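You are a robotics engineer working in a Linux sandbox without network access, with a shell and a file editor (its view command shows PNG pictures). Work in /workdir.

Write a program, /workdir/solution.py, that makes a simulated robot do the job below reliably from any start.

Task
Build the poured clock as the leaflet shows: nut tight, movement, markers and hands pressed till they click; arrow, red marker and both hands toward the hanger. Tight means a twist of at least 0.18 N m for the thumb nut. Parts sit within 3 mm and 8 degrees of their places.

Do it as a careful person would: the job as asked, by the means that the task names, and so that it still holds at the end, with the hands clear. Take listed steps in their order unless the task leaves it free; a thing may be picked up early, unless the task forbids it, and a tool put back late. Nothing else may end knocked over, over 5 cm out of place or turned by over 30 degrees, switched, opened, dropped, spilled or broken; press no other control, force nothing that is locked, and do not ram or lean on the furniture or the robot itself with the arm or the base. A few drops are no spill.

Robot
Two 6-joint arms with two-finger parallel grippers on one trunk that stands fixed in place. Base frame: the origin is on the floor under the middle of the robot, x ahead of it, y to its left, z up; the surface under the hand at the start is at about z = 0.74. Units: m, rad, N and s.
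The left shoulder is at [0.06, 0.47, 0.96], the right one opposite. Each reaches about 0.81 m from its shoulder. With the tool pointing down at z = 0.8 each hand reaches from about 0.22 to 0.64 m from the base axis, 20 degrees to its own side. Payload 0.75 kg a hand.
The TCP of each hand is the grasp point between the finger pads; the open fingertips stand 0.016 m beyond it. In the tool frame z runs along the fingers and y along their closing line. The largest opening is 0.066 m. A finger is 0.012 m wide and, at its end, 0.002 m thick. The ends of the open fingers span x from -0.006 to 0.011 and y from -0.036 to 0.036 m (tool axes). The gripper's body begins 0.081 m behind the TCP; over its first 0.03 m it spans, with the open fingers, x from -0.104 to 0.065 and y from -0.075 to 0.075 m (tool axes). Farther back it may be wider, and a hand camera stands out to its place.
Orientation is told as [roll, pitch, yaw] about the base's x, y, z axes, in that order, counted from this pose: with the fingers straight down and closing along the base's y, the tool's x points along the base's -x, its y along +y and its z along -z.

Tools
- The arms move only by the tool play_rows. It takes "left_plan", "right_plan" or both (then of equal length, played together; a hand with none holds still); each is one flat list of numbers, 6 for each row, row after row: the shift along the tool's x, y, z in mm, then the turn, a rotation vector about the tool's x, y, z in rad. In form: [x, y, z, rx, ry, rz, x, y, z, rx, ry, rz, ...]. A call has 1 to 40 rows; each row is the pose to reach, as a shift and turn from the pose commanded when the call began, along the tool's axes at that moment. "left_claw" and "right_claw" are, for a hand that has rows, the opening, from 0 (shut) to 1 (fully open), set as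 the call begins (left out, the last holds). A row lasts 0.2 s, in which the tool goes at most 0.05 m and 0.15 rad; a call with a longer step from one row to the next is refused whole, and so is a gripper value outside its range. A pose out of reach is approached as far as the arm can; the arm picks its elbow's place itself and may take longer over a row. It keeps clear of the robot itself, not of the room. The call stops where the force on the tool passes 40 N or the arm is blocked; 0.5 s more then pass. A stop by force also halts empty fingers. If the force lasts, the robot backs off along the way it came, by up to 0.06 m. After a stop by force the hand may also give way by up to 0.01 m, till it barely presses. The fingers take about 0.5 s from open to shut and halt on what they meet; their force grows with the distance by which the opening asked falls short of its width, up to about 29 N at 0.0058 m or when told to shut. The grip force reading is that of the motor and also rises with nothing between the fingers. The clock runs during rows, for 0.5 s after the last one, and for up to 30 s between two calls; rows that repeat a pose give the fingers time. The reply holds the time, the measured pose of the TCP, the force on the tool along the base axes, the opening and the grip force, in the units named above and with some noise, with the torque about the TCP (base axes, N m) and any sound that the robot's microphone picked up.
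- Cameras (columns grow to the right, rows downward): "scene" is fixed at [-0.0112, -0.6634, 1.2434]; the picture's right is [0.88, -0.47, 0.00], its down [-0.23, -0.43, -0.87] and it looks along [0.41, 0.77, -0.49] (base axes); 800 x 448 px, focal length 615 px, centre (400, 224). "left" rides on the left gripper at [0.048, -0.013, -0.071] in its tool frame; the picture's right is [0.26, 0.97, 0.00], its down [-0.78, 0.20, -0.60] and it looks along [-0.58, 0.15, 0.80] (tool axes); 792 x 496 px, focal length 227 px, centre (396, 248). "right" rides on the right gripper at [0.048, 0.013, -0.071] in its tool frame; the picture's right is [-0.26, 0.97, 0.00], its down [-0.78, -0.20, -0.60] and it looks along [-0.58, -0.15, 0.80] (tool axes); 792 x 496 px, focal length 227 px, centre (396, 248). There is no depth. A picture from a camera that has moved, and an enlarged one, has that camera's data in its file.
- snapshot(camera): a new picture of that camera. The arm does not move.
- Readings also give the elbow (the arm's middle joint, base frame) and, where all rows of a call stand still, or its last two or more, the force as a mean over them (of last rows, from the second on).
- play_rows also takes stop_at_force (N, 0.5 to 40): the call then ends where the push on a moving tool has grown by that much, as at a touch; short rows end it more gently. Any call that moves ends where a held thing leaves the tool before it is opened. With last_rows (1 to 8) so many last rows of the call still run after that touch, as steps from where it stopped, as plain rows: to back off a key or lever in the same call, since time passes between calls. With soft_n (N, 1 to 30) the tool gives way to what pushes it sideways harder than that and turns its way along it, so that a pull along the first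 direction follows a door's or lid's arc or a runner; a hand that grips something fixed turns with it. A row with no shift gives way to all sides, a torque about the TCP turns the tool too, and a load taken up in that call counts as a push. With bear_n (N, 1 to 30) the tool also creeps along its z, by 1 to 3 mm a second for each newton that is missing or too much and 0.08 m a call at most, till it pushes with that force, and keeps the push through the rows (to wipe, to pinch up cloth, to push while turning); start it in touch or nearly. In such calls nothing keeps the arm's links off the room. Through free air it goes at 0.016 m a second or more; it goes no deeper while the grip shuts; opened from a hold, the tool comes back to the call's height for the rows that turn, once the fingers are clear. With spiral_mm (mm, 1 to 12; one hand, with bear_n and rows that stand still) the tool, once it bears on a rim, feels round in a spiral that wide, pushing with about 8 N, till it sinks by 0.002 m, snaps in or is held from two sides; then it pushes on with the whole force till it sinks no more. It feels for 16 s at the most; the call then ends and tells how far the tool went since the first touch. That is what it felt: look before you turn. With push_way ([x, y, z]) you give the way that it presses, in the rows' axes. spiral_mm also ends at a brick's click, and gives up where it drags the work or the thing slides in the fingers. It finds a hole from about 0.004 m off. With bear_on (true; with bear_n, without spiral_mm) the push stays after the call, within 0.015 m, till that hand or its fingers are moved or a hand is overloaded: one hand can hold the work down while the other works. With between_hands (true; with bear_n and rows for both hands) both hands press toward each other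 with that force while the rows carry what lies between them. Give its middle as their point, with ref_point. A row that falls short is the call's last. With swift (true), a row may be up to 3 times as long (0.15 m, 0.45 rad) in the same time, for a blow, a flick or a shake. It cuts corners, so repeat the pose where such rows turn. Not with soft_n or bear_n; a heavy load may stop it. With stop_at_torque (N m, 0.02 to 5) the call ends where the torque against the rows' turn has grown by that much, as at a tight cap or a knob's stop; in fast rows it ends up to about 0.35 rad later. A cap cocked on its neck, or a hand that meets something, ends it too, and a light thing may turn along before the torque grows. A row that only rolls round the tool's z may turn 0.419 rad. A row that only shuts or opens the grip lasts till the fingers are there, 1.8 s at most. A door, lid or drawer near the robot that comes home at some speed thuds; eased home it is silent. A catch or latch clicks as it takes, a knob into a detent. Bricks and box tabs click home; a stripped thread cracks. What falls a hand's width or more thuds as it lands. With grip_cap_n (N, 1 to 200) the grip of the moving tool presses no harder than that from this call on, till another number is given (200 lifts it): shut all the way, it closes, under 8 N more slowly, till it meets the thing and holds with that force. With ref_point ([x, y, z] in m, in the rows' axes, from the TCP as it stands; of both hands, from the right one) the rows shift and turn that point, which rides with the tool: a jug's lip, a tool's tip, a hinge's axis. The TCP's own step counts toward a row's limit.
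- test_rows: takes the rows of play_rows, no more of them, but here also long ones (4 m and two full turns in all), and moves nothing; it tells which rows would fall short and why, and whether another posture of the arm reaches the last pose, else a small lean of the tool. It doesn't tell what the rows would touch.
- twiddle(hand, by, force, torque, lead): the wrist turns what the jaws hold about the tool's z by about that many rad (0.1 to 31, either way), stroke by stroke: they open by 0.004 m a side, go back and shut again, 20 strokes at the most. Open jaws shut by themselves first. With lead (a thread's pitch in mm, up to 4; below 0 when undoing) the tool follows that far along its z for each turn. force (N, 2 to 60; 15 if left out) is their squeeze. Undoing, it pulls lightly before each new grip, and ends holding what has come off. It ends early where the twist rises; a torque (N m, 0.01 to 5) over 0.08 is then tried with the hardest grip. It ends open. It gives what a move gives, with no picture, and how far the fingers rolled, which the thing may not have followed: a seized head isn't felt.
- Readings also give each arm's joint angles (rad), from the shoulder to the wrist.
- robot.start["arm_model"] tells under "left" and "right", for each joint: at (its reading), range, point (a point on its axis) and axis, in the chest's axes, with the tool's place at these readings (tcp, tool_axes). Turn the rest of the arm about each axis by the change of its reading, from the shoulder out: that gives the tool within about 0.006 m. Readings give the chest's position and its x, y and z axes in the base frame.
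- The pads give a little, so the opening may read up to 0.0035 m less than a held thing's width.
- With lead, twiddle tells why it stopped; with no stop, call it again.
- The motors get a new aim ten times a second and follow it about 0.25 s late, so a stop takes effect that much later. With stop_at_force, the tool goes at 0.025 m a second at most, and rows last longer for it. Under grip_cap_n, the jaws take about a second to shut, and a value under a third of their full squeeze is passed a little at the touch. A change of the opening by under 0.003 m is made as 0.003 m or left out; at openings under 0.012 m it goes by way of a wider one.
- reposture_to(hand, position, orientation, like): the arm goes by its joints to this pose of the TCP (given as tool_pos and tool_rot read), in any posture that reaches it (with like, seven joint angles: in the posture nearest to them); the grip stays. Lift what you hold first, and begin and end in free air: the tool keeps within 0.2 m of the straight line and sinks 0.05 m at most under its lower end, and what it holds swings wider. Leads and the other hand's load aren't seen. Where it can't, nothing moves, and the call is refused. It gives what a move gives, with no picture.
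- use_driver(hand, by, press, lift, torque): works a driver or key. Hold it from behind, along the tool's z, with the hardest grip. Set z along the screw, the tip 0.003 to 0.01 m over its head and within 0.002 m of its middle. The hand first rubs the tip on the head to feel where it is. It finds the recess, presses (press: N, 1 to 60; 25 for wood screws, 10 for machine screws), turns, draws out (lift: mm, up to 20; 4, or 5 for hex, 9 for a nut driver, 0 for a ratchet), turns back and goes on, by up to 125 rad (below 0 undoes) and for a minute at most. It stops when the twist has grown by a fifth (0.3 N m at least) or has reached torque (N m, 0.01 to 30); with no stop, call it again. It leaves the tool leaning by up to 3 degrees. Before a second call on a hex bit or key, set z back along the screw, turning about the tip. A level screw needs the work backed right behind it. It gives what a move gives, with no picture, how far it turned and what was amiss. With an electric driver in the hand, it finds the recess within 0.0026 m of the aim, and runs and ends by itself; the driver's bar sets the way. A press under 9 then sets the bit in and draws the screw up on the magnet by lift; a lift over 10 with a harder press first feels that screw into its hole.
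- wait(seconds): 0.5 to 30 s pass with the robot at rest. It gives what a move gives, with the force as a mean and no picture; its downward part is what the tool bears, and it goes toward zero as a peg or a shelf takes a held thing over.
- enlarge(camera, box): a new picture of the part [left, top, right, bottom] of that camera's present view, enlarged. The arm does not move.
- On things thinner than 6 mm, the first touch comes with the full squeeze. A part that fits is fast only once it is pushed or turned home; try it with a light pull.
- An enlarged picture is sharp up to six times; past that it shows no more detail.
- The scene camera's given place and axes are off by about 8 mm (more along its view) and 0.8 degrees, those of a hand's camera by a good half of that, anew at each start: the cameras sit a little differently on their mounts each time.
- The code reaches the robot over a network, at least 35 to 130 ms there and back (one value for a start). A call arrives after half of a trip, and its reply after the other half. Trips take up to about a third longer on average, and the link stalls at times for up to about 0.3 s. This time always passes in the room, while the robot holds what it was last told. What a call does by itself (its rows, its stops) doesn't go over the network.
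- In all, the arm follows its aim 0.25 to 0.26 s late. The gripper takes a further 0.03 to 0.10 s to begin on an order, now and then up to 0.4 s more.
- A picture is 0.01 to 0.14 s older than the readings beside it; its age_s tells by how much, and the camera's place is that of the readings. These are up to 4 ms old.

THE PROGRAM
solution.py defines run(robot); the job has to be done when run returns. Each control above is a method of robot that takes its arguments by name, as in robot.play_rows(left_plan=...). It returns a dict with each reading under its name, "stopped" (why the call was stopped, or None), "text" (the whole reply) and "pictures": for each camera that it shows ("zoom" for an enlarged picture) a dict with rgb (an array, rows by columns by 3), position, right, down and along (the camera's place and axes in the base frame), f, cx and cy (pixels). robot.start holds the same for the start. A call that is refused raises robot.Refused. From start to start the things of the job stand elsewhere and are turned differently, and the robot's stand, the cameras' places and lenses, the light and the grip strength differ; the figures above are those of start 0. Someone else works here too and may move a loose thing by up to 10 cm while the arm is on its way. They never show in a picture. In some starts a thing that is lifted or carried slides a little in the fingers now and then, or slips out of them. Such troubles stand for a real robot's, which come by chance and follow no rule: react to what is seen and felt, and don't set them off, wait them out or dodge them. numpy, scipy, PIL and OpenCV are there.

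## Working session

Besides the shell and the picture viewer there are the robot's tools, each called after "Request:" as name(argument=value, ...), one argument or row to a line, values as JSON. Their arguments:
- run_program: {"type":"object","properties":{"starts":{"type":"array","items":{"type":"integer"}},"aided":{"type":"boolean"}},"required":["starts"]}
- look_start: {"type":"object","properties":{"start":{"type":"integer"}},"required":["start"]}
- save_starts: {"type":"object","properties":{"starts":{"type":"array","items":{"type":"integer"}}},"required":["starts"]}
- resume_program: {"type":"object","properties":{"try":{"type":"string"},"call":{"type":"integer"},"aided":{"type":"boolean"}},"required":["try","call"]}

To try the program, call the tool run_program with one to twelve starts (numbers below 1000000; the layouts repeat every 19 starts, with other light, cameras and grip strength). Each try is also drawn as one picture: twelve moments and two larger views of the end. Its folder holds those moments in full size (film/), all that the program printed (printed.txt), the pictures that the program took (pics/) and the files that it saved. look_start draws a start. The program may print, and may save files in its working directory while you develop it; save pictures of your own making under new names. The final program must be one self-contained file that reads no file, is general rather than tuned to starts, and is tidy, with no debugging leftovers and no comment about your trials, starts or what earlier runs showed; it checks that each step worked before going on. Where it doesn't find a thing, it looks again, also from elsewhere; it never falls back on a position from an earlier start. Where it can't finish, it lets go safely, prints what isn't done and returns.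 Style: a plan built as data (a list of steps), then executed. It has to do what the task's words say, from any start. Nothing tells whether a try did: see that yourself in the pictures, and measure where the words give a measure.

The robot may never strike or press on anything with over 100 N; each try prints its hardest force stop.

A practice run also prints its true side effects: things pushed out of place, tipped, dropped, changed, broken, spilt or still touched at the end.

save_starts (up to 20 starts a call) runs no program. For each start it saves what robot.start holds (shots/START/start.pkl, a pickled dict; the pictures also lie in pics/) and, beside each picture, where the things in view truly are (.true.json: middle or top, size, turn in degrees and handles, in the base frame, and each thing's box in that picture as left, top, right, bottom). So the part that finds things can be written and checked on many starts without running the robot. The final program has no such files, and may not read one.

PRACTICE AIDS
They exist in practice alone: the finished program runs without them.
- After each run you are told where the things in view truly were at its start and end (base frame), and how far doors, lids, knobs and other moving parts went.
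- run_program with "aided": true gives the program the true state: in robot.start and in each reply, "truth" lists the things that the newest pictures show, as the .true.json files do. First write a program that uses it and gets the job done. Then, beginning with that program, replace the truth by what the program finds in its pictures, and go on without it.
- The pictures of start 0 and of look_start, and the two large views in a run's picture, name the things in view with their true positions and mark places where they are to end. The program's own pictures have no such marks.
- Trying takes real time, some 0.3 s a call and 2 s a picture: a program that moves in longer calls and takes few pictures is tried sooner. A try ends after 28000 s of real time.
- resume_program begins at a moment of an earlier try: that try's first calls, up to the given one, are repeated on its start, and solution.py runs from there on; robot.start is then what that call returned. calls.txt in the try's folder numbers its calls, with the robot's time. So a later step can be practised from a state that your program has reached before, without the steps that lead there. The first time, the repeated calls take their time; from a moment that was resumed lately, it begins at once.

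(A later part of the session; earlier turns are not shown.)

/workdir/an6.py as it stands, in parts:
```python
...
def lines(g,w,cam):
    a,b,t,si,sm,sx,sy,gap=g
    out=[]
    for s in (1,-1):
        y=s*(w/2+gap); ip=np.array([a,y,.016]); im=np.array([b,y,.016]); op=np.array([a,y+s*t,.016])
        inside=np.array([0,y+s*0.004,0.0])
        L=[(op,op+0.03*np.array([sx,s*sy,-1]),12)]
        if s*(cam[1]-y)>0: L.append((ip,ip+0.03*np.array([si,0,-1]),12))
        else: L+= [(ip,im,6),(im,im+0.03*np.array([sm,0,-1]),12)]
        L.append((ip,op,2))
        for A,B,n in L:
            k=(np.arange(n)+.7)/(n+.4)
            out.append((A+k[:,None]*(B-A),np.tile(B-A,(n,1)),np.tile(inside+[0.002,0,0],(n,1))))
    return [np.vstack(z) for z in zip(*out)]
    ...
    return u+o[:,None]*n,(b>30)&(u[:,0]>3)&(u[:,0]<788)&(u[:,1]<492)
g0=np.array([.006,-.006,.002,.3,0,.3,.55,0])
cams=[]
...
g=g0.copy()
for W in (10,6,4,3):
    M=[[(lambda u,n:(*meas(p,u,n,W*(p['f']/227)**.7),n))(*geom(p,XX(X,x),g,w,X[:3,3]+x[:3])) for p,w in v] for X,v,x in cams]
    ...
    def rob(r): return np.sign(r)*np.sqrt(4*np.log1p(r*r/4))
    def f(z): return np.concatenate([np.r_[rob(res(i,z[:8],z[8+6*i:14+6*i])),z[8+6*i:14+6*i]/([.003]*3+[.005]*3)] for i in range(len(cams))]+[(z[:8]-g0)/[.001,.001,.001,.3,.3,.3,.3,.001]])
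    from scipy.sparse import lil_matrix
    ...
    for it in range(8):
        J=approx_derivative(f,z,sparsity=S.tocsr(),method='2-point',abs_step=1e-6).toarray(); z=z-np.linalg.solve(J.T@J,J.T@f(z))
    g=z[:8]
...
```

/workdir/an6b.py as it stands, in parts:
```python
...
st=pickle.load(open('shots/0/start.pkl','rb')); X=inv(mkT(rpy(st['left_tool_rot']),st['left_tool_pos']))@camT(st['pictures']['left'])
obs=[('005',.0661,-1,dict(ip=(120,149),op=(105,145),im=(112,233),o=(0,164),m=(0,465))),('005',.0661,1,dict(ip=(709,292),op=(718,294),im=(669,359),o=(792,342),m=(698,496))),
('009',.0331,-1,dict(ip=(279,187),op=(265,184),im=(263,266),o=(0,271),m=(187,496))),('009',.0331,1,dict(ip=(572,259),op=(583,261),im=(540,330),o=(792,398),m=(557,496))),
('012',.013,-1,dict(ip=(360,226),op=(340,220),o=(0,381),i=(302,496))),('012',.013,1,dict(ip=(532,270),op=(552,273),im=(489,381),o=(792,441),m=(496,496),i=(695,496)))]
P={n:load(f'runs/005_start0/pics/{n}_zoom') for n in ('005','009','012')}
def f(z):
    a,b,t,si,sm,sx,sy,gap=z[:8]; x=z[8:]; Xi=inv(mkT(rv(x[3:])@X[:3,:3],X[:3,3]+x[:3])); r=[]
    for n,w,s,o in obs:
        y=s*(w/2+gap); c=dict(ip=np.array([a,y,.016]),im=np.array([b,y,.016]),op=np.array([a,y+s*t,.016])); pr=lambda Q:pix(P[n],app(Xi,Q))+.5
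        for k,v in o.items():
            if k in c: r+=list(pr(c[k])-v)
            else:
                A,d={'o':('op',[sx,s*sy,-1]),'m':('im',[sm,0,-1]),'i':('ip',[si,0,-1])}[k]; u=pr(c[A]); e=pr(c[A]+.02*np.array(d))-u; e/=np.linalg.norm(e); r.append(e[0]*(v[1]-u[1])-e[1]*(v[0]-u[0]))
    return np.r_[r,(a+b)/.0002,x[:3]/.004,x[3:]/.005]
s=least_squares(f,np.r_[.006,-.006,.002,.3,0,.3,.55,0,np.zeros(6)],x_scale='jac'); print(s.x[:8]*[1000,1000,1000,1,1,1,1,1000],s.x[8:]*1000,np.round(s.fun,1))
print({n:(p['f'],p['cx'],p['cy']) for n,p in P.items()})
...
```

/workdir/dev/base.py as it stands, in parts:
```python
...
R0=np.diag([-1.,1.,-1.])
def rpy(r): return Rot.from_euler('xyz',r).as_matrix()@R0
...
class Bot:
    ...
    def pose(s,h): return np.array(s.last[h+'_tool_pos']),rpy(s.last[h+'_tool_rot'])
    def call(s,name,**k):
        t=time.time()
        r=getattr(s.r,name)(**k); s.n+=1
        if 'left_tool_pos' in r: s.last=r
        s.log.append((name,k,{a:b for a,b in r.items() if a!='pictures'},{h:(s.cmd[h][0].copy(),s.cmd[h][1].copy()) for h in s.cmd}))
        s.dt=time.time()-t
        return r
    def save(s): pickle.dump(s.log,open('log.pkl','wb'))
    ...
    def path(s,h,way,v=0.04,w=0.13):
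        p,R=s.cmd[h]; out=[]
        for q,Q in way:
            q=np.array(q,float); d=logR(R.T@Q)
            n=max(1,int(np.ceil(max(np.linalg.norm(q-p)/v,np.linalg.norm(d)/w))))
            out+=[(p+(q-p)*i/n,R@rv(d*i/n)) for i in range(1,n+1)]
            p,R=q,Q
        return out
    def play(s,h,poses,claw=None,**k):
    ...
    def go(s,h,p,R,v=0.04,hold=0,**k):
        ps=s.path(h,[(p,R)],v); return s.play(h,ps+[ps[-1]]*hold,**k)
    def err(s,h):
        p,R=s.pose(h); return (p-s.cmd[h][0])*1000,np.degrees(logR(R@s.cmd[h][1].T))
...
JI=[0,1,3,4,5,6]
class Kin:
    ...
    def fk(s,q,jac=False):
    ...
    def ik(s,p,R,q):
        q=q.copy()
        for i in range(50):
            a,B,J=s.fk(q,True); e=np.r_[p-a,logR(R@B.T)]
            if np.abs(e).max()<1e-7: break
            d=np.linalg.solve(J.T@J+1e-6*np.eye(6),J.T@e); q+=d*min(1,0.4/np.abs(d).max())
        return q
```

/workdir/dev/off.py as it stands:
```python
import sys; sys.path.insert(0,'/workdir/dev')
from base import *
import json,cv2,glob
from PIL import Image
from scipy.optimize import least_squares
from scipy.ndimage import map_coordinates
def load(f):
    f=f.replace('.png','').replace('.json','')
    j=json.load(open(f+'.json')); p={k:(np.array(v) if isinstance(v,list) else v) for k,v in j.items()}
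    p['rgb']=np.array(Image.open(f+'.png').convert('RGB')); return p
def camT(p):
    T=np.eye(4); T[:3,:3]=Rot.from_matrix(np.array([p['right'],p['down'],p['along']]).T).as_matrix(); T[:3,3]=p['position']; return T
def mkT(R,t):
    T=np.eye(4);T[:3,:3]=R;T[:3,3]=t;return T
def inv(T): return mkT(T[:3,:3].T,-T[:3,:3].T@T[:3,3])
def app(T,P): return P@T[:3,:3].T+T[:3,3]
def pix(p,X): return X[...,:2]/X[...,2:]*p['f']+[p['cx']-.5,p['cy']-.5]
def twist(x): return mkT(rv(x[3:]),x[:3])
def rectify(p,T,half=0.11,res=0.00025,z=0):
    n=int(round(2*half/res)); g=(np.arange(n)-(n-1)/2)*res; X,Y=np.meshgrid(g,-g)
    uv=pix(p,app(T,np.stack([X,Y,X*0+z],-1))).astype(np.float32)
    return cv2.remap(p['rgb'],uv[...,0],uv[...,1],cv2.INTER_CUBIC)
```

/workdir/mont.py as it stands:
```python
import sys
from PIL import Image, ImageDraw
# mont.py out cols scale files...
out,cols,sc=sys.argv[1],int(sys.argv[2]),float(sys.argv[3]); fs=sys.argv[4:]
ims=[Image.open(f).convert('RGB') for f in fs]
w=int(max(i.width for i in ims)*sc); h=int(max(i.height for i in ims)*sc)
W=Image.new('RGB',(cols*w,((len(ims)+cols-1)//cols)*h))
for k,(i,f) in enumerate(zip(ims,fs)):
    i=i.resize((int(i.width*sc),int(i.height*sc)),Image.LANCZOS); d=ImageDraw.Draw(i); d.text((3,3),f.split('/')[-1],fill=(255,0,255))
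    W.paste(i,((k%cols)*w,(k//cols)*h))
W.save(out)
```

```bash
cd /workdir; cat > an6c.py <<'EOF'
import sys; sys.path.insert(0,'dev')
from off import *
for n in ('005','009','012','015'):
    p=load(f'runs/005_start0/pics/{n}_zoom'); g=p['rgb'].max(2); m=(g<85).astype(np.uint8)
    m=cv2.morphologyEx(m,cv2.MORPH_OPEN,np.ones((3,3)))
    for c in cv2.findContours(m,cv2.RETR_EXTERNAL,cv2.CHAIN_APPROX_NONE)[0]:
        if cv2.contourArea(c)>5000: print(n,cv2.approxPolyDP(c,1.5,True).reshape(-1,2).tolist())
EOF
python3 an6c.py; cd runs/005_start0/pics;  python3 /workdir/mont.py /workdir/pics/m.png 2 1 004_left.png 008_left.png 011_left.png 014_left.png
```

```text
005 [[708, 292], [669, 358], [698, 495], [791, 495], [791, 337], [722, 295]]
005 [[791, 185], [691, 181], [654, 182], [633, 186], [624, 185], [609, 196], [606, 195], [602, 199], [604, 203], [595, 205], [595, 213], [582, 221], [583, 224], [578, 227], [582, 236], [578, 238], [579, 243], [570, 257], [572, 261], [570, 269], [572, 270], [570, 271], [569, 280], [564, 283], [564, 287], [557, 287], [553, 303], [546, 307], [545, 314], [547, 315], [542, 325], [543, 333], [538, 337], [537, 360], [532, 365], [532, 388], [528, 397], [529, 401], [526, 402], [529, 406], [524, 410], [529, 416], [528, 423], [531, 425], [531, 428], [544, 438], [549, 452], [545, 476], [545, 495], [548, 492], [555, 452], [557, 452], [551, 495], [557, 495], [562, 480], [571, 465], [577, 446], [579, 445], [582, 448], [580, 452], [584, 453], [586, 440], [588, 440], [587, 446], [590, 446], [591, 440], [595, 438], [595, 431], [600, 428], [601, 430], [604, 429], [604, 425], [614, 411], [612, 407], [616, 406], [618, 402], [621, 403], [619, 400], [622, 396], [619, 395], [624, 391], [625, 381], [629, 374], [629, 369], [626, 367], [628, 362], [625, 361], [627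, 357], [624, 350], [627, 349], [625, 340], [630, 329], [626, 326], [630, 325], [635, 315], [631, 317], [631, 314], [636, 312], [636, 309], [632, 308], [635, 307], [636, 301], [634, 298], [637, 292], [633, 289], [639, 278], [636, 279], [635, 277], [642, 275], [640, 262], [648, 260], [649, 251], [656, 249], [656, 246], [653, 245], [657, 241], [655, 238], [648, 241], [647, 244], [644, 244], [645, 248], [636, 252], [625, 268], [622, 284], [620, 284], [620, 281], [617, 283], [617, 285], [621, 286], [619, 298], [617, 298], [617, 293], [614, 293], [613, 307], [616, 308], [616, 312], [612, 310], [615, 313], [613, 322], [610, 319], [613, 326], [607, 325], [603, 334], [600, 328], [602, 327], [601, 323], [608, 293], [607, 286], [613, 272], [618, 269], [615, 260], [631, 246], [634, 232], [639, 233], [638, 229], [633, 228], [640, 222], [663, 210], [664, 212], [674, 212], [678, 209], [699, 206], [790, 205]]
005 [[107, 145], [0, 164], [0, 462], [13, 439], [35, 457], [71, 495], [132, 495], [129, 488], [133, 487], [136, 489], [128, 471], [107, 439], [112, 437], [118, 440], [119, 437], [130, 436], [130, 432], [125, 431], [126, 426], [113, 405], [68, 354], [73, 353], [70, 350], [70, 346], [66, 342], [59, 341], [112, 229], [119, 149]]
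009 [[278, 187], [263, 184], [0, 271], [0, 495], [184, 495], [262, 267]]
009 [[577, 213], [576, 222], [570, 229], [571, 232], [567, 234], [563, 242], [558, 242], [561, 250], [559, 258], [554, 259], [554, 263], [557, 265], [563, 263], [564, 267], [567, 266], [568, 268], [539, 330], [546, 392], [542, 393], [543, 396], [537, 399], [536, 406], [531, 406], [531, 411], [529, 412], [529, 415], [531, 417], [534, 416], [538, 425], [541, 425], [543, 428], [549, 428], [549, 425], [551, 425], [550, 433], [552, 434], [553, 457], [555, 460], [551, 459], [546, 494], [549, 495], [555, 465], [558, 485], [555, 486], [554, 495], [791, 495], [791, 399], [628, 290], [630, 287], [626, 289], [610, 278], [615, 273], [620, 273], [623, 276], [624, 268], [618, 269], [619, 261], [622, 258], [626, 261], [630, 259], [624, 285], [631, 284], [629, 277], [635, 276], [636, 271], [637, 275], [640, 275], [640, 272], [633, 267], [641, 265], [642, 262], [645, 263], [648, 260], [649, 252], [658, 254], [656, 251], [657, 245], [653, 244], [664, 237], [661, 232], [649, 239], [634, 254], [635, 259], [628, 256], [626, 251], [630, 247], [631, 242], [636, 240], [639, 235], [638, 230], [633, 227], [642, 218], [658, 208], [672, 203], [677, 205], [682, 202], [689, 202], [693, 198], [705, 196], [745, 196], [747, 199], [751, 196], [791, 198], [791, 179], [773, 177], [667, 177], [631, 186], [630, 190], [625, 189], [622, 194], [617, 194], [612, 199], [603, 202], [602, 206], [596, 204], [583, 211], [581, 215]]
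012 [[358, 225], [337, 221], [1, 380], [0, 495], [300, 495], [358, 233]]
012 [[790, 183], [765, 187], [763, 190], [750, 193], [738, 202], [735, 202], [733, 206], [719, 211], [714, 217], [706, 221], [705, 225], [702, 225], [701, 231], [697, 233], [694, 242], [689, 245], [687, 252], [679, 258], [677, 269], [671, 277], [670, 308], [667, 313], [669, 318], [668, 325], [670, 326], [667, 328], [669, 333], [665, 341], [663, 354], [551, 273], [537, 270], [531, 271], [489, 379], [496, 495], [791, 495], [791, 446], [694, 375], [698, 365], [702, 364], [704, 353], [707, 350], [708, 337], [705, 335], [705, 329], [710, 328], [710, 323], [715, 321], [716, 315], [714, 313], [720, 310], [723, 301], [723, 285], [733, 281], [730, 276], [734, 272], [733, 267], [744, 256], [747, 259], [744, 256], [756, 244], [791, 224]]
015 [[791, 192], [772, 193], [752, 201], [750, 206], [744, 206], [734, 216], [729, 217], [728, 221], [720, 225], [720, 228], [714, 231], [714, 235], [707, 239], [705, 246], [701, 248], [699, 256], [693, 263], [693, 269], [687, 276], [684, 290], [681, 291], [682, 296], [679, 297], [681, 303], [675, 315], [678, 318], [678, 322], [674, 323], [673, 359], [666, 381], [664, 407], [662, 408], [663, 414], [464, 260], [461, 250], [448, 246], [430, 246], [428, 254], [51, 495], [765, 495], [688, 433], [691, 428], [690, 422], [695, 415], [694, 402], [700, 382], [698, 378], [704, 374], [705, 366], [703, 365], [706, 362], [706, 350], [710, 354], [709, 349], [714, 342], [715, 332], [718, 330], [718, 324], [722, 319], [724, 304], [730, 297], [733, 287], [738, 285], [739, 274], [737, 273], [761, 250], [791, 232]]
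```

View /workdir/pics/m.png

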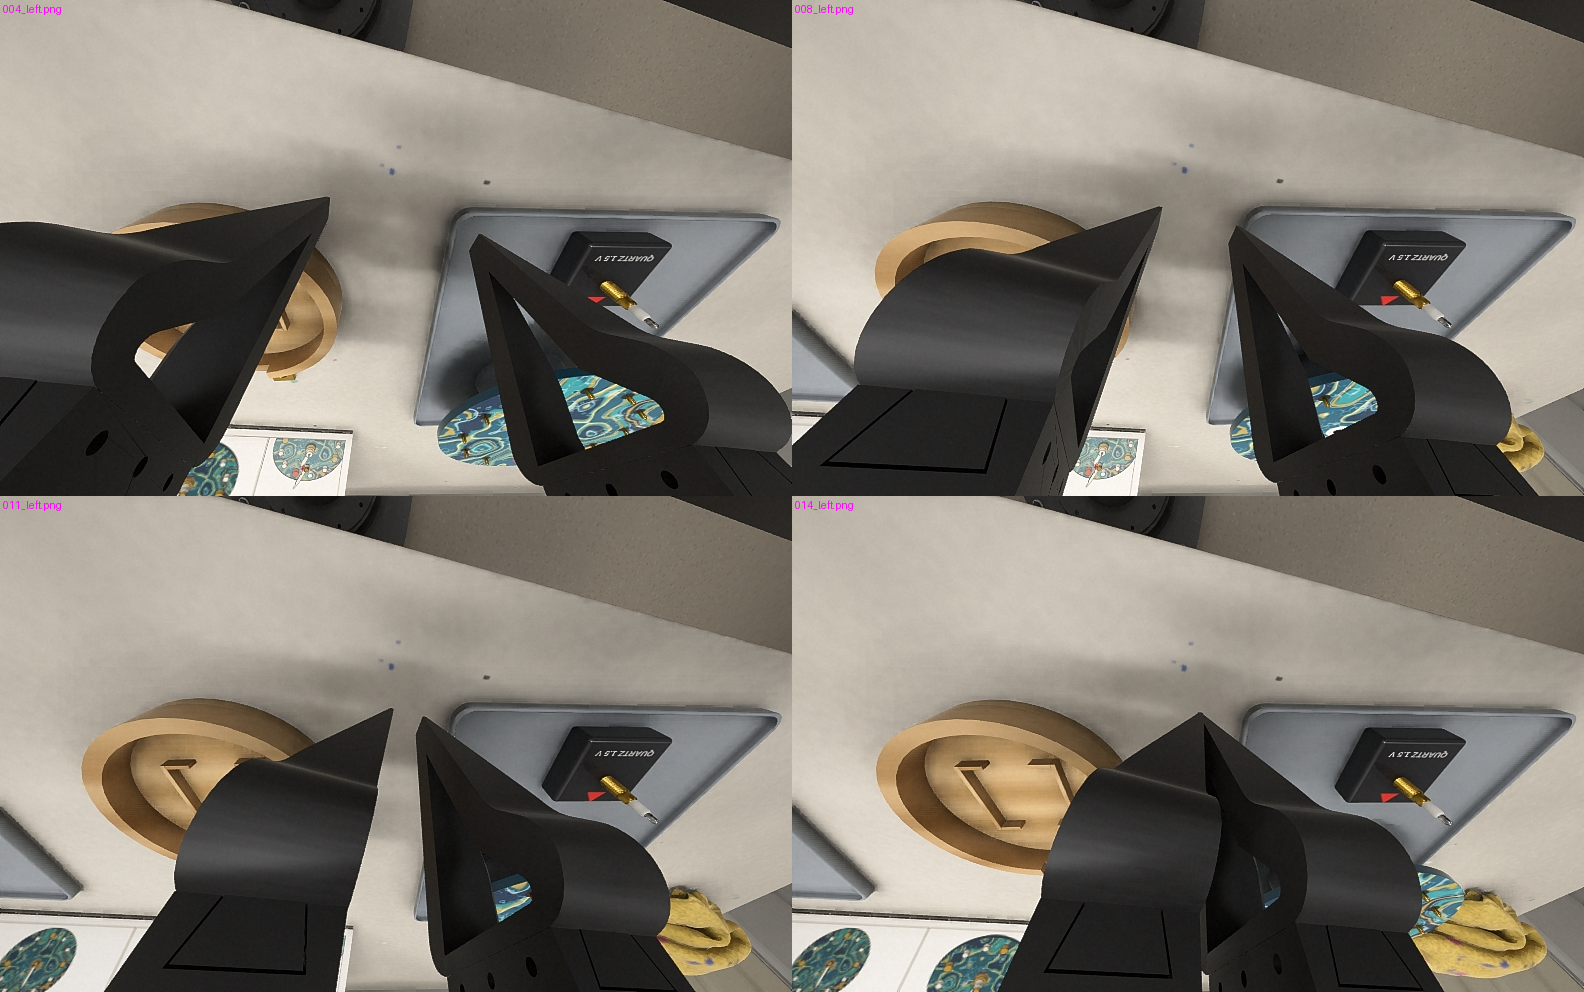

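```bash
cd /workdir; python3 - <<'EOF'
s=open('an6b.py').read().split("s=least_squares(f")[0]
s=s.replace("a,b,t,si,sm,sx,sy,gap=z[:8]; x=z[8:]","a,b,t,si,sm,sx,sy,gap,k,k2=z[:10]; x=z[10:]").replace("[sm,0,-1]","[sm,s*k,-1]").replace("[si,0,-1]","[si,s*k2,-1]").replace("for k,v in o.items():\n            if k in c: r+=list(pr(c[k])-v)","for kk,v in o.items():\n            if kk in c: r+=list(pr(c[kk])-v)").replace("}[k]","}[kk]").replace("(792,342)","(792,337)").replace("(792,441)","(792,446)").replace("(187,496)","(185,496)")
s+='''
s=least_squares(lambda z:np.r_[f(z),(z[8]-z[9])/.02],np.r_[.006,-.006,.002,.3,0,.2,.45,0,.07,.07,np.zeros(6)],x_scale='jac'); print(s.x[:10]*[1000,1000,1000,1,1,1,1,1000,1,1],s.x[10:]*1000,np.round(s.fun,1))
'''
open('an6b.py','w').write(s)
EOF
python3 an6b.py
```

```text
[ 5.0169 -5.0189  1.4449  0.1906 -0.3545  0.2057  0.4376 -0.0572  0.0936  0.1033] [ 1.5882 -5.0645  2.3411  2.987   1.2448 -5.8709] [ 0.3 -0.   0.9  0.5 -0.5 -0.3  0.1  0.4 -0.8 -0.6  1.7  0.2 -0.2  0.6 -0.1 -1.   0.2  0.5  0.6  0.2 -1.5  0.8 -0.9 -0.2  0.4 -0.5  1.6  0.5 -0.5  0.1 -0.5
  1.6 -0.5  0.3 -0.4  1.5  0.4  0.   0.3 -1.8 -0.8 -0.2  0.1 -1.4 -0.  -0.5 -0.  -0.   0.4 -1.3  0.6  0.6  0.2 -1.2 -0.5]
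```

```bash
cd /workdir; python3 - <<'EOF'
s=open('an6.py').read()
s=s.replace("a,b,t,si,sm,sx,sy,gap=g","a,b,t,k0,sm,sx,sy,gap=g; si=sx").replace("[si,0,-1]","[si,s*k0,-1]").replace("[sm,0,-1]","[sm,s*k0,-1]")
s=s.replace("g0=np.array([.006,-.006,.002,.3,0,.3,.55,0])","g0=np.array([.0076,-.0024,.00145,.095,-.355,.2,.44,0])").replace("[.001,.001,.001,.3,.3,.3,.3,.001]","[.001,.001,.0001,.02,.02,.02,.02,.0002]")
s=s.replace("if s*(cam[1]-y)>0:","if s*(cam[1]-y)>0.095*(.016-cam[2]):").replace("inside=np.array([0,y+s*0.004,0.0])","inside=np.array([0,y+s*0.005,0.0])").replace("for W in (10,6,4,3)","for W in (6,4,3,3)")
s=s.replace("z=z-np.linalg.solve(J.T@J,J.T@f(z))","z=z-0.6*np.linalg.solve(J.T@J,J.T@f(z))")
open('an6.py','w').write(s)
EOF
time python3 an6.py
```

```text
6 [10.715  0.813  1.728  0.102 -0.362  0.203  0.432 -0.077] 0.10109533590259413
4 [15.829  5.929  1.61   0.099 -0.36   0.203  0.43  -0.071] 0.08709992196023714
3 [21.549 11.658  1.601  0.099 -0.359  0.205  0.426 -0.071] 0.08454162434865518
3 [24.465 14.578  1.606  0.099 -0.359  0.204  0.427 -0.069] 0.08182966312398905
[[ 21.1  -4.5   1.9   9.1   3.1  -2.8]
 [ 12.5   5.7  -0.9   6.9  -6.7   2.3]
 [ 17.6  -1.5   3.5  -5.2   4.1  -0.1]
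 [  8.4  -2.8  12.2   4.8  -3.8  -0.3]
 [ 14.2   2.8   6.1  -0.7  -4.3 -12.2]
 [ 13.5   1.7   2.4  -4.3  -3.1   2. ]
 [ 22.5  -5.6  -4.8  -3.7   0.3   0. ]
 [ 14.   -4.3   6.2   4.2  -3.7  -5.4]] [15.9645  0.0232  1.4701  0.0731  1.0967  0.9233] [3.8784 3.209  4.7768 4.6555 5.5424 5.5449] [23.8706  6.4025 12.1763  9.1451 12.7104 12.176 ]
[1.5, 0.6, 0.5, 0.4, 0.4, 0.5, 0.7, 0.5, 0.6, 0.5, 0.4, 0.6, 0.4, 0.4, 0.6, 0.6, 0.9, 0.4, 0.5, 0.4, 0.8, 0.5, 0.6, 0.3, 0.5, 0.6, 0.5, 0.4, 0.5, 0.7, 0.9, 0.7, 0.4, 0.5, 0.7, 0.4, 0.4, 0.7]
[-0.5435 -0.4184  1.2641] [-0.448  -0.5824  1.759 ]
real	0m20.235s
user	0m23.828s
sys	0m0.156s
```

```bash
cd /workdir
cat > dev/e4.py <<'EOF'
def run(robot):
    b=Bot(robot); h='right'; K=Kin(robot.start['arm_model'][h])
    def q(): return K.ik(*b.pose(h),np.array(b.last[h+'_joint angles'])[JI])
    def show(t,r):
        print('==',t,r['clock'],[l for l in r['text'].split('\n') if not l.startswith(('left_','right_','chest','clock'))],r['stopped'],r[h+'_tool_pos'],r[h+'_tool_rot'],r[h+'_force'])
    p=np.array([0.33,-0.03,0.85])
    r=b.call('reposture_to',hand=h,position=list(p),orientation=[0,0,0.8]); b.cmd[h]=(p,rpy([0,0,.8])); show('rep',r)
    r=b.call('reposture_to',hand=h,position=list(p),orientation=[0,0,0.8]); show('rep',r)
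    print(b.call('test_rows',right_plan=[0,0,0,0,0,0,-500,0,0,0,0,0])['text'])
    rng=np.random.default_rng(0); B=np.array([7,14,11,5,5,11])*.001
    rec=[]
    for i in range(24):
        tp=p+rng.normal(size=3)*(0.004 if i%2 else 0.015); qt=K.ik(tp,rpy([0,0,.8]),q()); q0=q(); s=np.sign(qt-q0)
        rows=[K.fk(q0+(qt-q0)*k/3+s*B) for k in (1,2,3,3)]
        if i>=12: rows+=[K.fk(qt+s*B),K.fk(qt)]
        r=b.play(h,rows); print(np.round((qt-q0)*1000),np.round((q()-qt)*1000*s,1),np.round((b.pose(h)[0]-tp)*1000,1))
    for i in range(5):
        tp=p+rng.normal(size=3)*0.01; qt=K.ik(tp,rpy([0,0,.8]),q())
        r=b.play(h,[K.fk(qt+a*B) for a in (2.5,-2.2,1.9,-1.7,1.5,-1.3,1.1,-.9,0)]); print('dither',np.round((q()-qt)*1000,1),np.round((b.pose(h)[0]-tp)*1000,1),r[h+'_force'])
    R=rpy([0,0,.8])
    show('shut',b.go(h,[0.30,-0.03,0.78],R,claw=0))
    r=b.go(h,[0.30,-0.03,0.73],R,v=0.005,stop_at_force=8); show('stop',r)
    b.cmd[h]=b.pose(h); show('still',b.go(h,*b.cmd[h]))
    show('up',b.go(h,b.cmd[h][0]+[0,0,.02],R)); print(b.err(h))
    r=b.go(h,*b.cmd[h],hold=14,bear_n=15); show('bear',r)
    b.cmd[h]=b.pose(h); show('still',b.go(h,*b.cmd[h]))
    show('up',b.go(h,b.cmd[h][0]+[0,0,.01],R)); print(b.err(h))
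    for k in range(8): show('down',b.go(h,b.cmd[h][0]-[0,0,.005],R))
    show('up',b.go(h,b.cmd[h][0]+[0,0,.08],R))
    b.save()
EOF
cat dev/base.py dev/e4.py > solution.py
```

```text
(no output)
```

Request:
run_program(
  starts=[0],
)

```text
start 0: the program crashed; ended at 40 s after 28 calls; force stops 0; side effects: none; picture: runs/006_start0/film.png
truly, at the start (base frame, m): clock case middle [0.391, 0.11, 0.753], turned -78.0 degrees; poured dial middle [0.447, 0.381, 0.792], turned -81.0 degrees; rubber washer middle [0.442, -0.126, 0.754], turned 89.0 degrees; clock movement middle [0.291, 0.356, 0.771], turned -81.0 degrees; thumb nut middle [0.496, -0.149, 0.748], turned -31.0 degrees; twelve marker middle [0.285, -0.224, 0.75], turned 89.0 degrees; hour marker middle [0.334, -0.277, 0.75], turned 89.0 degrees; hour marker middle [0.287, -0.12, 0.75], turned 89.0 degrees; quarter marker middle [0.336, -0.173, 0.75], turned 89.0 degrees; hour marker middle [0.385, -0.226, 0.75], turned 89.0 degrees; hour marker middle [0.284, -0.276, 0.75], turned 89.0 degrees; quarter marker middle [0.387, -0.122, 0.75], turned 89.0 degrees; hour marker middle [0.286, -0.172, 0.75], turned 89.0 degrees; hour marker middle [0.335, -0.225, 0.75], turned 89.0 degrees; quarter marker middle [0.384, -0.278, 0.75], turned 89.0 degrees; hour marker middle [0.337, -0.121, 0.75], turned 89.0 degrees
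truly, at the end (base frame, m): clock case middle [0.391, 0.11, 0.753], turned -78.0 degrees; poured dial middle [0.447, 0.381, 0.792], turned -81.0 degrees; rubber washer middle [0.442, -0.126, 0.754], turned 89.0 degrees; clock movement middle [0.291, 0.356, 0.771], turned -81.0 degrees; thumb nut middle [0.496, -0.149, 0.748], turned -31.0 degrees; twelve marker middle [0.285, -0.224, 0.75], turned 89.0 degrees; hour marker middle [0.334, -0.277, 0.75], turned 89.0 degrees; hour marker middle [0.287, -0.12, 0.75], turned 89.0 degrees; quarter marker middle [0.336, -0.173, 0.75], turned 89.0 degrees; hour marker middle [0.385, -0.226, 0.75], turned 89.0 degrees; hour marker middle [0.284, -0.276, 0.75], turned 89.0 degrees; quarter marker middle [0.387, -0.122, 0.75], turned 89.0 degrees; hour marker middle [0.286, -0.172, 0.75], turned 89.0 degrees; hour marker middle [0.335, -0.225, 0.75], turned 89.0 degrees; quarter marker middle [0.384, -0.278, 0.75], turned 89.0 degrees; hour marker middle [0.337, -0.121, 0.75], turned 89.0 degrees
-6.6 -12.9]
[   8.   52. -141.    6.   57.   14.] [ -0.5  18.3 -15.2   2.9  -0.3   7.4] [ -3.7  -5.5 -14. ]
[-17. -81.  90.  -3. -42. -25.] [  0.7 -18.6  23.2   6.5  12.    1.5] [ -2.4  -6.7 -16. ]
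[ -8.  26. -61.   6.   5.  -7.] [  1.2  18.8 -11.4   1.4   3.1  11.7] [ -3.3  -5.7 -12.9]
[ 26. -77.  54.  -1. -10.  37.] [  2.5 -16.3  22.6   6.7   4.5  10.8] [ -4.2  -6.9 -14.5]
[ 15. -36.  25.   7. -23.   7.] [  2.1 -19.   14.7   3.7   0.4   8.5] [ -5.   -5.1 -13.5]
[-27.  18. -97.  -4.  45. -33.] [ 1.7 26.1  1.1  3.7 11.5  6.6] [ -1.3  -5.1 -13.1]
[ 19. -70.  44.   4. -11.  24.] [  1.5 -15.6  12.9  -1.8  -2.8   3. ] [ -3.5  -5.1 -11.5]
[-31.  11. -42.   2.  -1. -32.] [ 1.7 23.9 -1.9  0.7 -2.7  7. ] [ -1.4  -3.6 -12.8]
[  -4.   60. -150.   -1.   61.    1.] [  2.6  19.3 -11.9   4.3  -1.7   4.5] [ -1.   -5.6 -13.7]
[ 31. -86.  98.   4. -42.  24.] [  0.9 -24.3   9.4   4.9   1.    0.2] [ -3.9  -3.8 -15.2]
[ -32.   84. -203.   -5.   85.  -31.] [ 3.  21.9 -5.6  2.  -0.7  4.6] [ -0.4  -4.3 -13.6]
[  34. -148.  239.    2. -117.   36.] [  1.7 -27.2   8.4   3.    2.4   4.6] [ -4.   -3.8 -16.2]
[ 29. -40.   1.  -3.   6.  26.] [ -0.2 -26.    6.8   3.7   8.5   2.8] [ -2.6  -6.2 -15. ]
[-47.  -7. -10.   4. -25. -51.] [ 6.1 -7.7 -0.4  3.  -5.6 10.2] [ 1.  -3.2 -4.1]
[  8. -99.  62.  -3.  24.  12.] [ -1.5 -24.2  13.    2.6  -0.9  -1.7] [ -2.2  -5.8 -15.6]
[ 13.  74. -94.   3. -17.  14.] [  1.1  16.3 -15.5   4.3   6.    3.5] [ -4.   -4.  -12.7]
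[ -24.   84. -239.   -4.  129.  -26.] [  3.2  16.  -16.4   1.9  -0.5   5.9] [ -1.6  -6.3 -13.4]
[  36. -137.  232.    2. -126.   39.] [  3.2 -26.1   9.   -0.5  -1.    3.2] [ -4.4  -4.4 -15.7]
Traceback (most recent call last):
  File "solution.py", line 91, in run
    r=b.play(h,[K.fk(qt+a*B) for a in (2.5,-2.2,1.9,-1.7,1.5,-1.3,1.1,-.9,0)]); print('dither',np.round((q()-qt)*1000,1),np.round((b.pose(h)[0]-tp)*1000,1),r[h+'_force'])
  File "solution.py", line 40, in play
    r=s.call('play_rows',**kk)
  File "solution.py", line 16, in call
    r=getattr(s.r,name)(**k); s.n+=1
Refused: row 2 steps farther than a row can; nothing moved
```

```bash
cd /workdir; head -14 runs/006_start0/printed.txt; head -4 runs/006_start0/calls.txt
```

```text
== rep 1.4 [] None [0.3274, -0.0367, 0.8409] [-0.009, 0.03, 0.789] [-4.7, -8.0, 1.3]
== rep 2.2 [] None [0.3284, -0.0349, 0.8411] [-0.007, 0.021, 0.792] [-1.0, -2.1, 1.6]
right hand would fall short: row 2 (row 2: the arm would meet the other arm; short by 0.456 m and 0.0 rad; no clear posture reaches the last pose from here)
[ -4. -25. -20.   2.  23. -12.] [  0.  -20.1 -11.1   1.1  -2.8   3.5] [ -2.8  -4.1 -13.4]
[  2. -13.   5.  -1. -20.   6.] [ -0.3 -13.8  12.5   3.9   1.9   9. ] [ -1.9  -4.8 -10.5]
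[ -14.   91. -165.    4.   50.  -23.] [ -0.2  19.9 -14.6   3.3  -3.5   5.9] [ -4.   -4.8 -14.7]
[  23. -134.  159.   -3.  -57.   29.] [  0.5 -23.1  11.8   6.6   0.5  11.8] [ -2.4  -5.9 -15. ]
[ 50. -47. 100.   7. -88.  39.] [  0.1 -21.3  10.    2.4  -1.4   1.9] [ -3.5  -5.5 -13.1]
[ -54.    9. -129.   -2.   87.  -56.] [ 5.2 21.3 -7.6  5.9  3.  11.2] [  0.3  -6.6 -12.9]
[   8.   52. -141.    6.   57.   14.] [ -0.5  18.3 -15.2   2.9  -0.3   7.4] [ -3.7  -5.5 -14. ]
[-17. -81.  90.  -3. -42. -25.] [  0.7 -18.6  23.2   6.5  12.    1.5] [ -2.4  -6.7 -16. ]
[ -8.  26. -61.   6.   5.  -7.] [  1.2  18.8 -11.4   1.4   3.1  11.7] [ -3.3  -5.7 -12.9]
[ 26. -77.  54.  -1. -10.  37.] [  2.5 -16.3  22.6   6.7   4.5  10.8] [ -4.2  -6.9 -14.5]
[ 15. -36.  25.   7. -23.   7.] [  2.1 -19.   14.7   3.7   0.4   8.5] [ -5.   -5.1 -13.5]
1 1.4 s reposture_to
2 2.2 s reposture_to
3 2.2 s test_rows
4 3.6 s play_rows
```

```bash
cd /workdir; cat > dev/e4.py <<'EOF'
def run(robot):
    b=Bot(robot); h='right'; K=Kin(robot.start['arm_model'][h])
    def q(): return K.ik(*b.pose(h),np.array(b.last[h+'_joint angles'])[JI])
    def show(t,r):
        print('==',t,r['clock'],[l for l in r['text'].split('\n') if not l.startswith(('left_','right_','chest','clock'))],r['stopped'],r[h+'_tool_pos'],r[h+'_tool_rot'],r[h+'_force'])
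    p=np.array([0.33,-0.03,0.85]); R=rpy([0,0,.8])
    r=b.call('reposture_to',hand=h,position=list(p),orientation=[0,0,0.8]); b.cmd[h]=(p,R)
    rng=np.random.default_rng(0); B=np.array([6,13,10,3,4,7])*.001; G=np.array([0,-21,10,0,0,0])*.001
    out=[]
    for i in range(7):
        tp=p+rng.normal(size=3)*0.006; qt=K.ik(tp,R,q()); o=[]
        for it in range(4):
            q0=q(); d=qt-q0; s=np.sign(d)*(np.abs(d)>0.0005)
            if it==0: c=qt+G+s*B
            else: c=np.where(s==0,c,np.where(s==s0,c+d,qt+G+s*B*0.85))
            s0=np.where(s==0,s0,s) if it else s
            r=b.play(h,[K.fk(c)]*2); o+=[np.round((b.pose(h)[0]-tp)*1000,1)]
        out.append(o)
    for i in range(7):
        tp=p+rng.normal(size=3)*0.005; qt=K.ik(tp,R,q()); o=[]
        for it in range(3):
            r=b.play(h,[K.fk(qt+G+a*B) for a in (2.2,2.2,-1.8,-1.8,1.5,1.5,-1.25,-1.25,1.05,1.05,0)]); o+=[np.round((b.pose(h)[0]-tp)*1000,1)]
            G=G+(qt-q())*(0.8 if it else .5)
        out.append(o+[np.round(G*1000)])
    for o in out: print(*o)
    show('shut',b.go(h,[0.30,-0.03,0.79],R,claw=0))
    r=b.go(h,[0.30,-0.03,0.73],R,v=0.005,stop_at_force=8); show('stop',r)
    b.cmd[h]=b.pose(h); show('still',b.go(h,*b.cmd[h]))
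    show('up',b.go(h,b.cmd[h][0]+[0,0,.02],R)); print(b.err(h))
    r=b.go(h,*b.cmd[h],hold=14,bear_n=15); show('bear',r)
    b.cmd[h]=b.pose(h); show('still',b.go(h,*b.cmd[h]))
    show('up',b.go(h,b.cmd[h][0]+[0,0,.01],R)); print(b.err(h))
    for k in range(6): show('down',b.go(h,b.cmd[h][0]-[0,0,.008],R))
    show('up',b.go(h,b.cmd[h][0]+[0,0,.08],R))
    b.save()
EOF
cat dev/base.py dev/e4.py > solution.py
```

```text
(no output)
```

Request:
run_program(
  starts=[0],
)

```text
start 0: the program ran to its end; ended at 102 s after 64 calls; force stops 1, the hardest at 43 N; side effects: none; picture: runs/007_start0/film.png
truly, at the start (base frame, m): clock case middle [0.391, 0.11, 0.753], turned -78.0 degrees; poured dial middle [0.447, 0.381, 0.792], turned -81.0 degrees; rubber washer middle [0.442, -0.126, 0.754], turned 89.0 degrees; clock movement middle [0.291, 0.356, 0.771], turned -81.0 degrees; thumb nut middle [0.496, -0.149, 0.748], turned -31.0 degrees; twelve marker middle [0.285, -0.224, 0.75], turned 89.0 degrees; hour marker middle [0.334, -0.277, 0.75], turned 89.0 degrees; hour marker middle [0.287, -0.12, 0.75], turned 89.0 degrees; quarter marker middle [0.336, -0.173, 0.75], turned 89.0 degrees; hour marker middle [0.385, -0.226, 0.75], turned 89.0 degrees; hour marker middle [0.284, -0.276, 0.75], turned 89.0 degrees; quarter marker middle [0.387, -0.122, 0.75], turned 89.0 degrees; hour marker middle [0.286, -0.172, 0.75], turned 89.0 degrees; hour marker middle [0.335, -0.225, 0.75], turned 89.0 degrees; quarter marker middle [0.384, -0.278, 0.75], turned 89.0 degrees; hour marker middle [0.337, -0.121, 0.75], turned 89.0 degrees
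truly, at the end (base frame, m): clock case middle [0.391, 0.11, 0.753], turned -78.0 degrees; poured dial middle [0.447, 0.381, 0.792], turned -81.0 degrees; rubber washer middle [0.442, -0.126, 0.754], turned 89.0 degrees; clock movement middle [0.291, 0.356, 0.771], turned -81.0 degrees; thumb nut middle [0.496, -0.149, 0.748], turned -31.0 degrees; twelve marker middle [0.285, -0.224, 0.75], turned 89.0 degrees; hour marker middle [0.334, -0.277, 0.75], turned 89.0 degrees; hour marker middle [0.287, -0.12, 0.75], turned 89.0 degrees; quarter marker middle [0.336, -0.173, 0.75], turned 89.0 degrees; hour marker middle [0.385, -0.226, 0.75], turned 89.0 degrees; hour marker middle [0.284, -0.276, 0.75], turned 89.0 degrees; quarter marker middle [0.387, -0.122, 0.75], turned 89.0 degrees; hour marker middle [0.286, -0.172, 0.75], turned 89.0 degrees; hour marker middle [0.335, -0.225, 0.75], turned 89.0 degrees; quarter marker middle [0.384, -0.278, 0.75], turned 89.0 degrees; hour marker middle [0.337, -0.121, 0.75], turned 89.0 degrees
5]
== up 91.0 ["right joints allow a turn about the tool's z of: [2.793, -3.316]"] None [0.2985, -0.037, 0.7709] [-0.003, 0.016, 0.799] [4.5, 8.6, -4.2]
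(array([-1.1, -2.1, -7. ]), array([-0.7771,  0.5158, -0.0559]))
== bear 94.5 ["right joints allow a turn about the tool's z of: [2.793, -3.316]"] None [0.3, -0.0338, 0.7578] [0.002, -0.005, 0.801] [-3.7, -8.3, 16.5]
== still 95.3 ["right joints allow a turn about the tool's z of: [2.793, -3.316]"] None [0.3, -0.0338, 0.7578] [0.002, -0.005, 0.801] [-4.9, -9.1, 15.7]
== up 96.0 ["right joints allow a turn about the tool's z of: [2.793, -3.316]"] None [0.2999, -0.0339, 0.7579] [0.002, -0.005, 0.801] [-1.0, -2.4, 2.9]
(array([-0.1, -0.1, -9.9]), array([ 0.2854, -0.1172,  0.0576]))
== down 96.8 ["right joints allow a turn about the tool's z of: [2.793, -3.316]"] None [0.3, -0.0339, 0.7578] [0.002, -0.005, 0.801] [-2.5, -5.2, 10.3]
== down 97.5 ["right joints allow a turn about the tool's z of: [2.793, -3.316]"] None [0.3001, -0.0338, 0.7577] [0.0, -0.004, 0.801] [-8.5, -15.3, 24.1]
STOP stopped in row 1 (right hand): the force on the tool passed its limit at 43 N (the readings are from after the stop); the commanded pose is now the measured one
== down 98.6 ["right joints allow a turn about the tool's z of: [2.793, -3.316]", 'stops so far: 1, the hardest at 43 N', 'stopped in row 1 (right hand): the force on the tool passed its limit at 43 N (the readings are from after the stop); the commanded pose is now the measured one'] stopped in row 1 (right hand): the force on the tool passed its limit at 43 N (the readings are from after the stop); the commanded pose is now the measured one [0.3018, -0.0345, 0.7582] [0.0, -0.004, 0.8] [1.0, 0.4, 0.9]
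== down 99.3 ["right joints allow a turn about the tool's z of: [2.793, -3.316]", 'stops so far: 1, the hardest at 43 N'] None [0.3025, -0.0334, 0.7579] [0.002, -0.011, 0.799] [-2.4, -5.8, 8.2]
== down 100.1 ["right joints allow a turn about the tool's z of: [2.793, -3.316]", 'stops so far: 1, the hardest at 43 N'] None [0.3025, -0.0333, 0.7578] [0.002, -0.011, 0.799] [-6.7, -11.8, 19.5]
== down 100.8 ["right joints allow a turn about the tool's z of: [2.793, -3.316]", 'stops so far: 1, the hardest at 43 N'] None [0.3026, -0.0332, 0.7577] [0.002, -0.011, 0.799] [-10.6, -18.7, 30.8]
== up 101.8 ["right joints allow a turn about the tool's z of: [2.793, -3.316]", 'stops so far: 1, the hardest at 43 N'] None [0.3002, -0.0373, 0.8031] [-0.005, 0.014, 0.799] [1.0, -0.1, -3.4]
```

```bash
cd /workdir; d=$(ls -d runs/* | tail -1); head -17 $d/printed.txt
```

```text
[-2.6 -3.9 -6.7] [-0.4 -1.8 -0.4] [0.5 1.3 0.4] [0.2 0.5 0.5]
[-1.6 -6.7 -6.5] [-2.7 -6.  -4. ] [0.2 0.  0.3] [-0.4 -0.9  0.2]
[-4.8 -5.4 -3.1] [ 0.2  0.4 -0.8] [1.8 0.6 0.1] [-5.8 -4.8 -7.3]
[-4.7 -5.7 -5.9] [-4.6 -6.  -5.5] [ 0.6 -0.4  1.4] [-5.5 -7.7 -8.6]
[-3.2 -4.2 -3.4] [-0.5 -0.1 -1.7] [1.7 1.3 2.8] [-3.3 -5.8 -6. ]
[-1.2 -5.4 -4.8] [ 1.2 -0.6 -0.2] [-3.9 -4.5 -7.3] [-2.3 -4.2 -3.1]
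[-3.5 -4.6 -6. ] [ 0.2 -0.9 -0.3] [-2.6 -5.3 -7.1] [-2.7 -3.5 -3. ]
[-2.4 -4.  -8.7] [-1.  -6.1 -5.2] [-2.4 -1.6  3. ] [  2. -16. -20.  -1.  -1.   2.]
[-1.9  0.7 -1.4] [ 1.8  0.8 -1.4] [-1.8 -0.1 -1. ] [ -1. -23. -18.  -1.   0.   1.]
[2.7 1.2 2.4] [ 1.8 -0.7 -2.9] [ 0.2 -0.5  2.5] [  5. -25. -11.  -1.  -3.   5.]
[-1.8 -1.3  1.5] [-2.  -0.9 -1.1] [0.1 1.6 2. ] [  0. -19. -16.   1.  -4.  -3.]
[-0.2  2.2 -3.4] [2.3 1.4 0.7] [-2.8 -1.7  2.3] [ -1. -19. -13.   1.  -6.   0.]
[ 0.7  0.  -3.5] [0.9 1.2 1. ] [ 1.2 -0.7 -1.3] [  2. -22. -15.   0.   6.  -2.]
[-2.1 -0.4 -0.6] [0.  0.2 3.1] [ 1.8  0.3 -2.8] [  2. -26.  -7.  -0.  -1.   2.]
== shut 87.2 ["right joints allow a turn about the tool's z of: [2.793, -3.316]"] None [0.2996, -0.0347, 0.7852] [-0.004, 0.012, 0.801] [1.6, 1.0, 2.4]
STOP stopped in row 8 (right hand): the force on the tool changed by as much as was asked; the commanded pose now lies on the row's line, as far along as the tool got
== stop 89.5 ["right joints allow a turn about the tool's z of: [2.793, -3.316]", "stopped in row 8 (right hand): the force on the tool changed by as much as was asked; the commanded pose now lies on the row's line, as far along as the tool got"] stopped in row 8 (right hand): the force on the tool changed by as much as was asked; the commanded pose now lies on the row's line, as far along as the tool got [0.2996, -0.0349, 0.7579] [-0.004, 0.018, 0.799] [2.8, 3.5, 1.5]
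```

```bash
cd /workdir
cat > dev/e5.py <<'EOF'
def run(robot):
    b=Bot(robot); K={h:Kin(robot.start['arm_model'][h]) for h in b.cmd}; Q={}
    for h,p in (('right',[0.33,-0.05,0.82]),('left',[0.40,0.2,0.82])):
        b.call('reposture_to',hand=h,position=p,orientation=[0,0,0]); b.cmd[h]=(np.array(p),R0)
        Q[h]=K[h].ik(*b.cmd[h],np.array(b.last[h+'_joint angles'])[JI])
    def to(d,n=1):
        k={}
        for h in K:
            P=K[h].fk(Q[h]+d*.001*np.array([1,-1,1,1,-1,1])); k[h+'_plan']=b.rows(h,[P]*n); b.cmd[h]=P
        b.call('play_rows',**k)
    for d in list(range(-60,1,30))+list(range(3,40,3))+list(range(36,-30,-3))+list(range(-24,40,6)): to(d)
    for i in range(4): b.call('wait',seconds=1)
    for d in (0,40,0,40,0,40,0,40): to(d)
    for d in (0,40,0,40,0,40,0,40): to(d,4)
    b.save()
EOF
cat dev/base.py dev/e5.py > solution.py
cat > an7.py <<'EOF'
import sys; sys.path.insert(0,'dev')
from off import *
d=sorted(glob.glob('runs/*'))[-1]; L=pickle.load(open(d+'/log.pkl','rb')); st=pickle.load(open('shots/0/start.pkl','rb'))
W=Image.new('RGB',(1500,900),'white'); from PIL import ImageDraw; dr=ImageDraw.Draw(W)
for a,h in enumerate(('left','right')):
    K=Kin(st['arm_model'][h]); E=[];T=[];C=[]
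    for n,k,r,cmd in L[2:]:
        q=K.ik(np.array(r[h+'_tool_pos']),rpy(r[h+'_tool_rot']),np.array(r[h+'_joint angles'])[JI]); c=K.ik(*cmd[h],q); J=K.fk(q,True)[2]
        E.append(c-q);C.append(c);T.append(J.T@np.r_[r[h+'_force'],r[h+'_ft_torque']])
    E,T,C=map(np.array,(E,T,C))
    for j in range(6):
        k=np.polyfit(E[:,j],T[:,j],1); print(h,j,k,np.std(T[:,j]-np.polyval(k,E[:,j])))
        x0,y0=(j%3)*500+10,(a*2+j//3)*225+112
        dr.line([x0,y0,x0+480,y0],fill='gray')
        for g in (-20,-10,10,20): dr.line([x0,y0-g*3,x0+480,y0-g*3],fill=(230,230,230))
        pts=[(x0+i*6.5,y0-3000*e) for i,e in enumerate(E[:,j])]; dr.line(pts,fill='red'); [dr.ellipse([x-1,y-1,x+1,y+1],fill='red') for x,y in pts]
        dr.line([(x0+i*6.5,y0-1500*(c-C[2,j])) for i,c in enumerate(C[:,j])],fill='blue'); dr.text((x0,y0-100),f'{h} j{j+1}',fill='black')
W.save('pics/m.png')
EOF
```

```text
(no output)
```

Request:
run_program(
  starts=[0],
)

```text
start 0: the program ran to its end; ended at 63 s after 71 calls; force stops 0; side effects: none; picture: runs/008_start0/film.png
truly, at the start (base frame, m): clock case middle [0.391, 0.11, 0.753], turned -78.0 degrees; poured dial middle [0.447, 0.381, 0.792], turned -81.0 degrees; rubber washer middle [0.442, -0.126, 0.754], turned 89.0 degrees; clock movement middle [0.291, 0.356, 0.771], turned -81.0 degrees; thumb nut middle [0.496, -0.149, 0.748], turned -31.0 degrees; twelve marker middle [0.285, -0.224, 0.75], turned 89.0 degrees; hour marker middle [0.334, -0.277, 0.75], turned 89.0 degrees; hour marker middle [0.287, -0.12, 0.75], turned 89.0 degrees; quarter marker middle [0.336, -0.173, 0.75], turned 89.0 degrees; hour marker middle [0.385, -0.226, 0.75], turned 89.0 degrees; hour marker middle [0.284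, -0.276, 0.75], turned 89.0 degrees; quarter marker middle [0.387, -0.122, 0.75], turned 89.0 degrees; hour marker middle [0.286, -0.172, 0.75], turned 89.0 degrees; hour marker middle [0.335, -0.225, 0.75], turned 89.0 degrees; quarter marker middle [0.384, -0.278, 0.75], turned 89.0 degrees; hour marker middle [0.337, -0.121, 0.75], turned 89.0 degrees
truly, at the end (base frame, m): clock case middle [0.391, 0.11, 0.753], turned -78.0 degrees; poured dial middle [0.447, 0.381, 0.792], turned -81.0 degrees; rubber washer middle [0.442, -0.126, 0.754], turned 89.0 degrees; clock movement middle [0.291, 0.356, 0.771], turned -81.0 degrees; thumb nut middle [0.496, -0.149, 0.748], turned -31.0 degrees; twelve marker middle [0.285, -0.224, 0.75], turned 89.0 degrees; hour marker middle [0.334, -0.277, 0.75], turned 89.0 degrees; hour marker middle [0.287, -0.12, 0.75], turned 89.0 degrees; quarter marker middle [0.336, -0.173, 0.75], turned 89.0 degrees; hour marker middle [0.385, -0.226, 0.75], turned 89.0 degrees; hour marker middle [0.284, -0.276, 0.75], turned 89.0 degrees; quarter marker middle [0.387, -0.122, 0.75], turned 89.0 degrees; hour marker middle [0.286, -0.172, 0.75], turned 89.0 degrees; hour marker middle [0.335, -0.225, 0.75], turned 89.0 degrees; quarter marker middle [0.384, -0.278, 0.75], turned 89.0 degrees; hour marker middle [0.337, -0.121, 0.75], turned 89.0 degrees
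```

```bash
cd /workdir; python3 an7.py
```

```text
left 0 [-22.125    0.0021] 0.22833986677938364
left 1 [24.6617  0.928 ] 0.3206253261166259
left 2 [-238.0683   -1.6029] 1.0015450251876712
left 3 [-29.8093  -0.0316] 0.14422230117810816
left 4 [178.3193  -0.2667] 1.3052521395919592
left 5 [-16.5562   0.0292] 0.07855327128931168
right 0 [-32.6452  -0.0315] 0.26789870975919006
right 1 [9.5069 0.5367] 0.3731237991765132
right 2 [-232.5774   -2.3798] 1.4768904734686075
right 3 [-31.432   -0.0139] 0.13519352597864348
right 4 [164.082   -0.2933] 1.4231082826618822
right 5 [-12.8113  -0.0039] 0.060457783688046635
```

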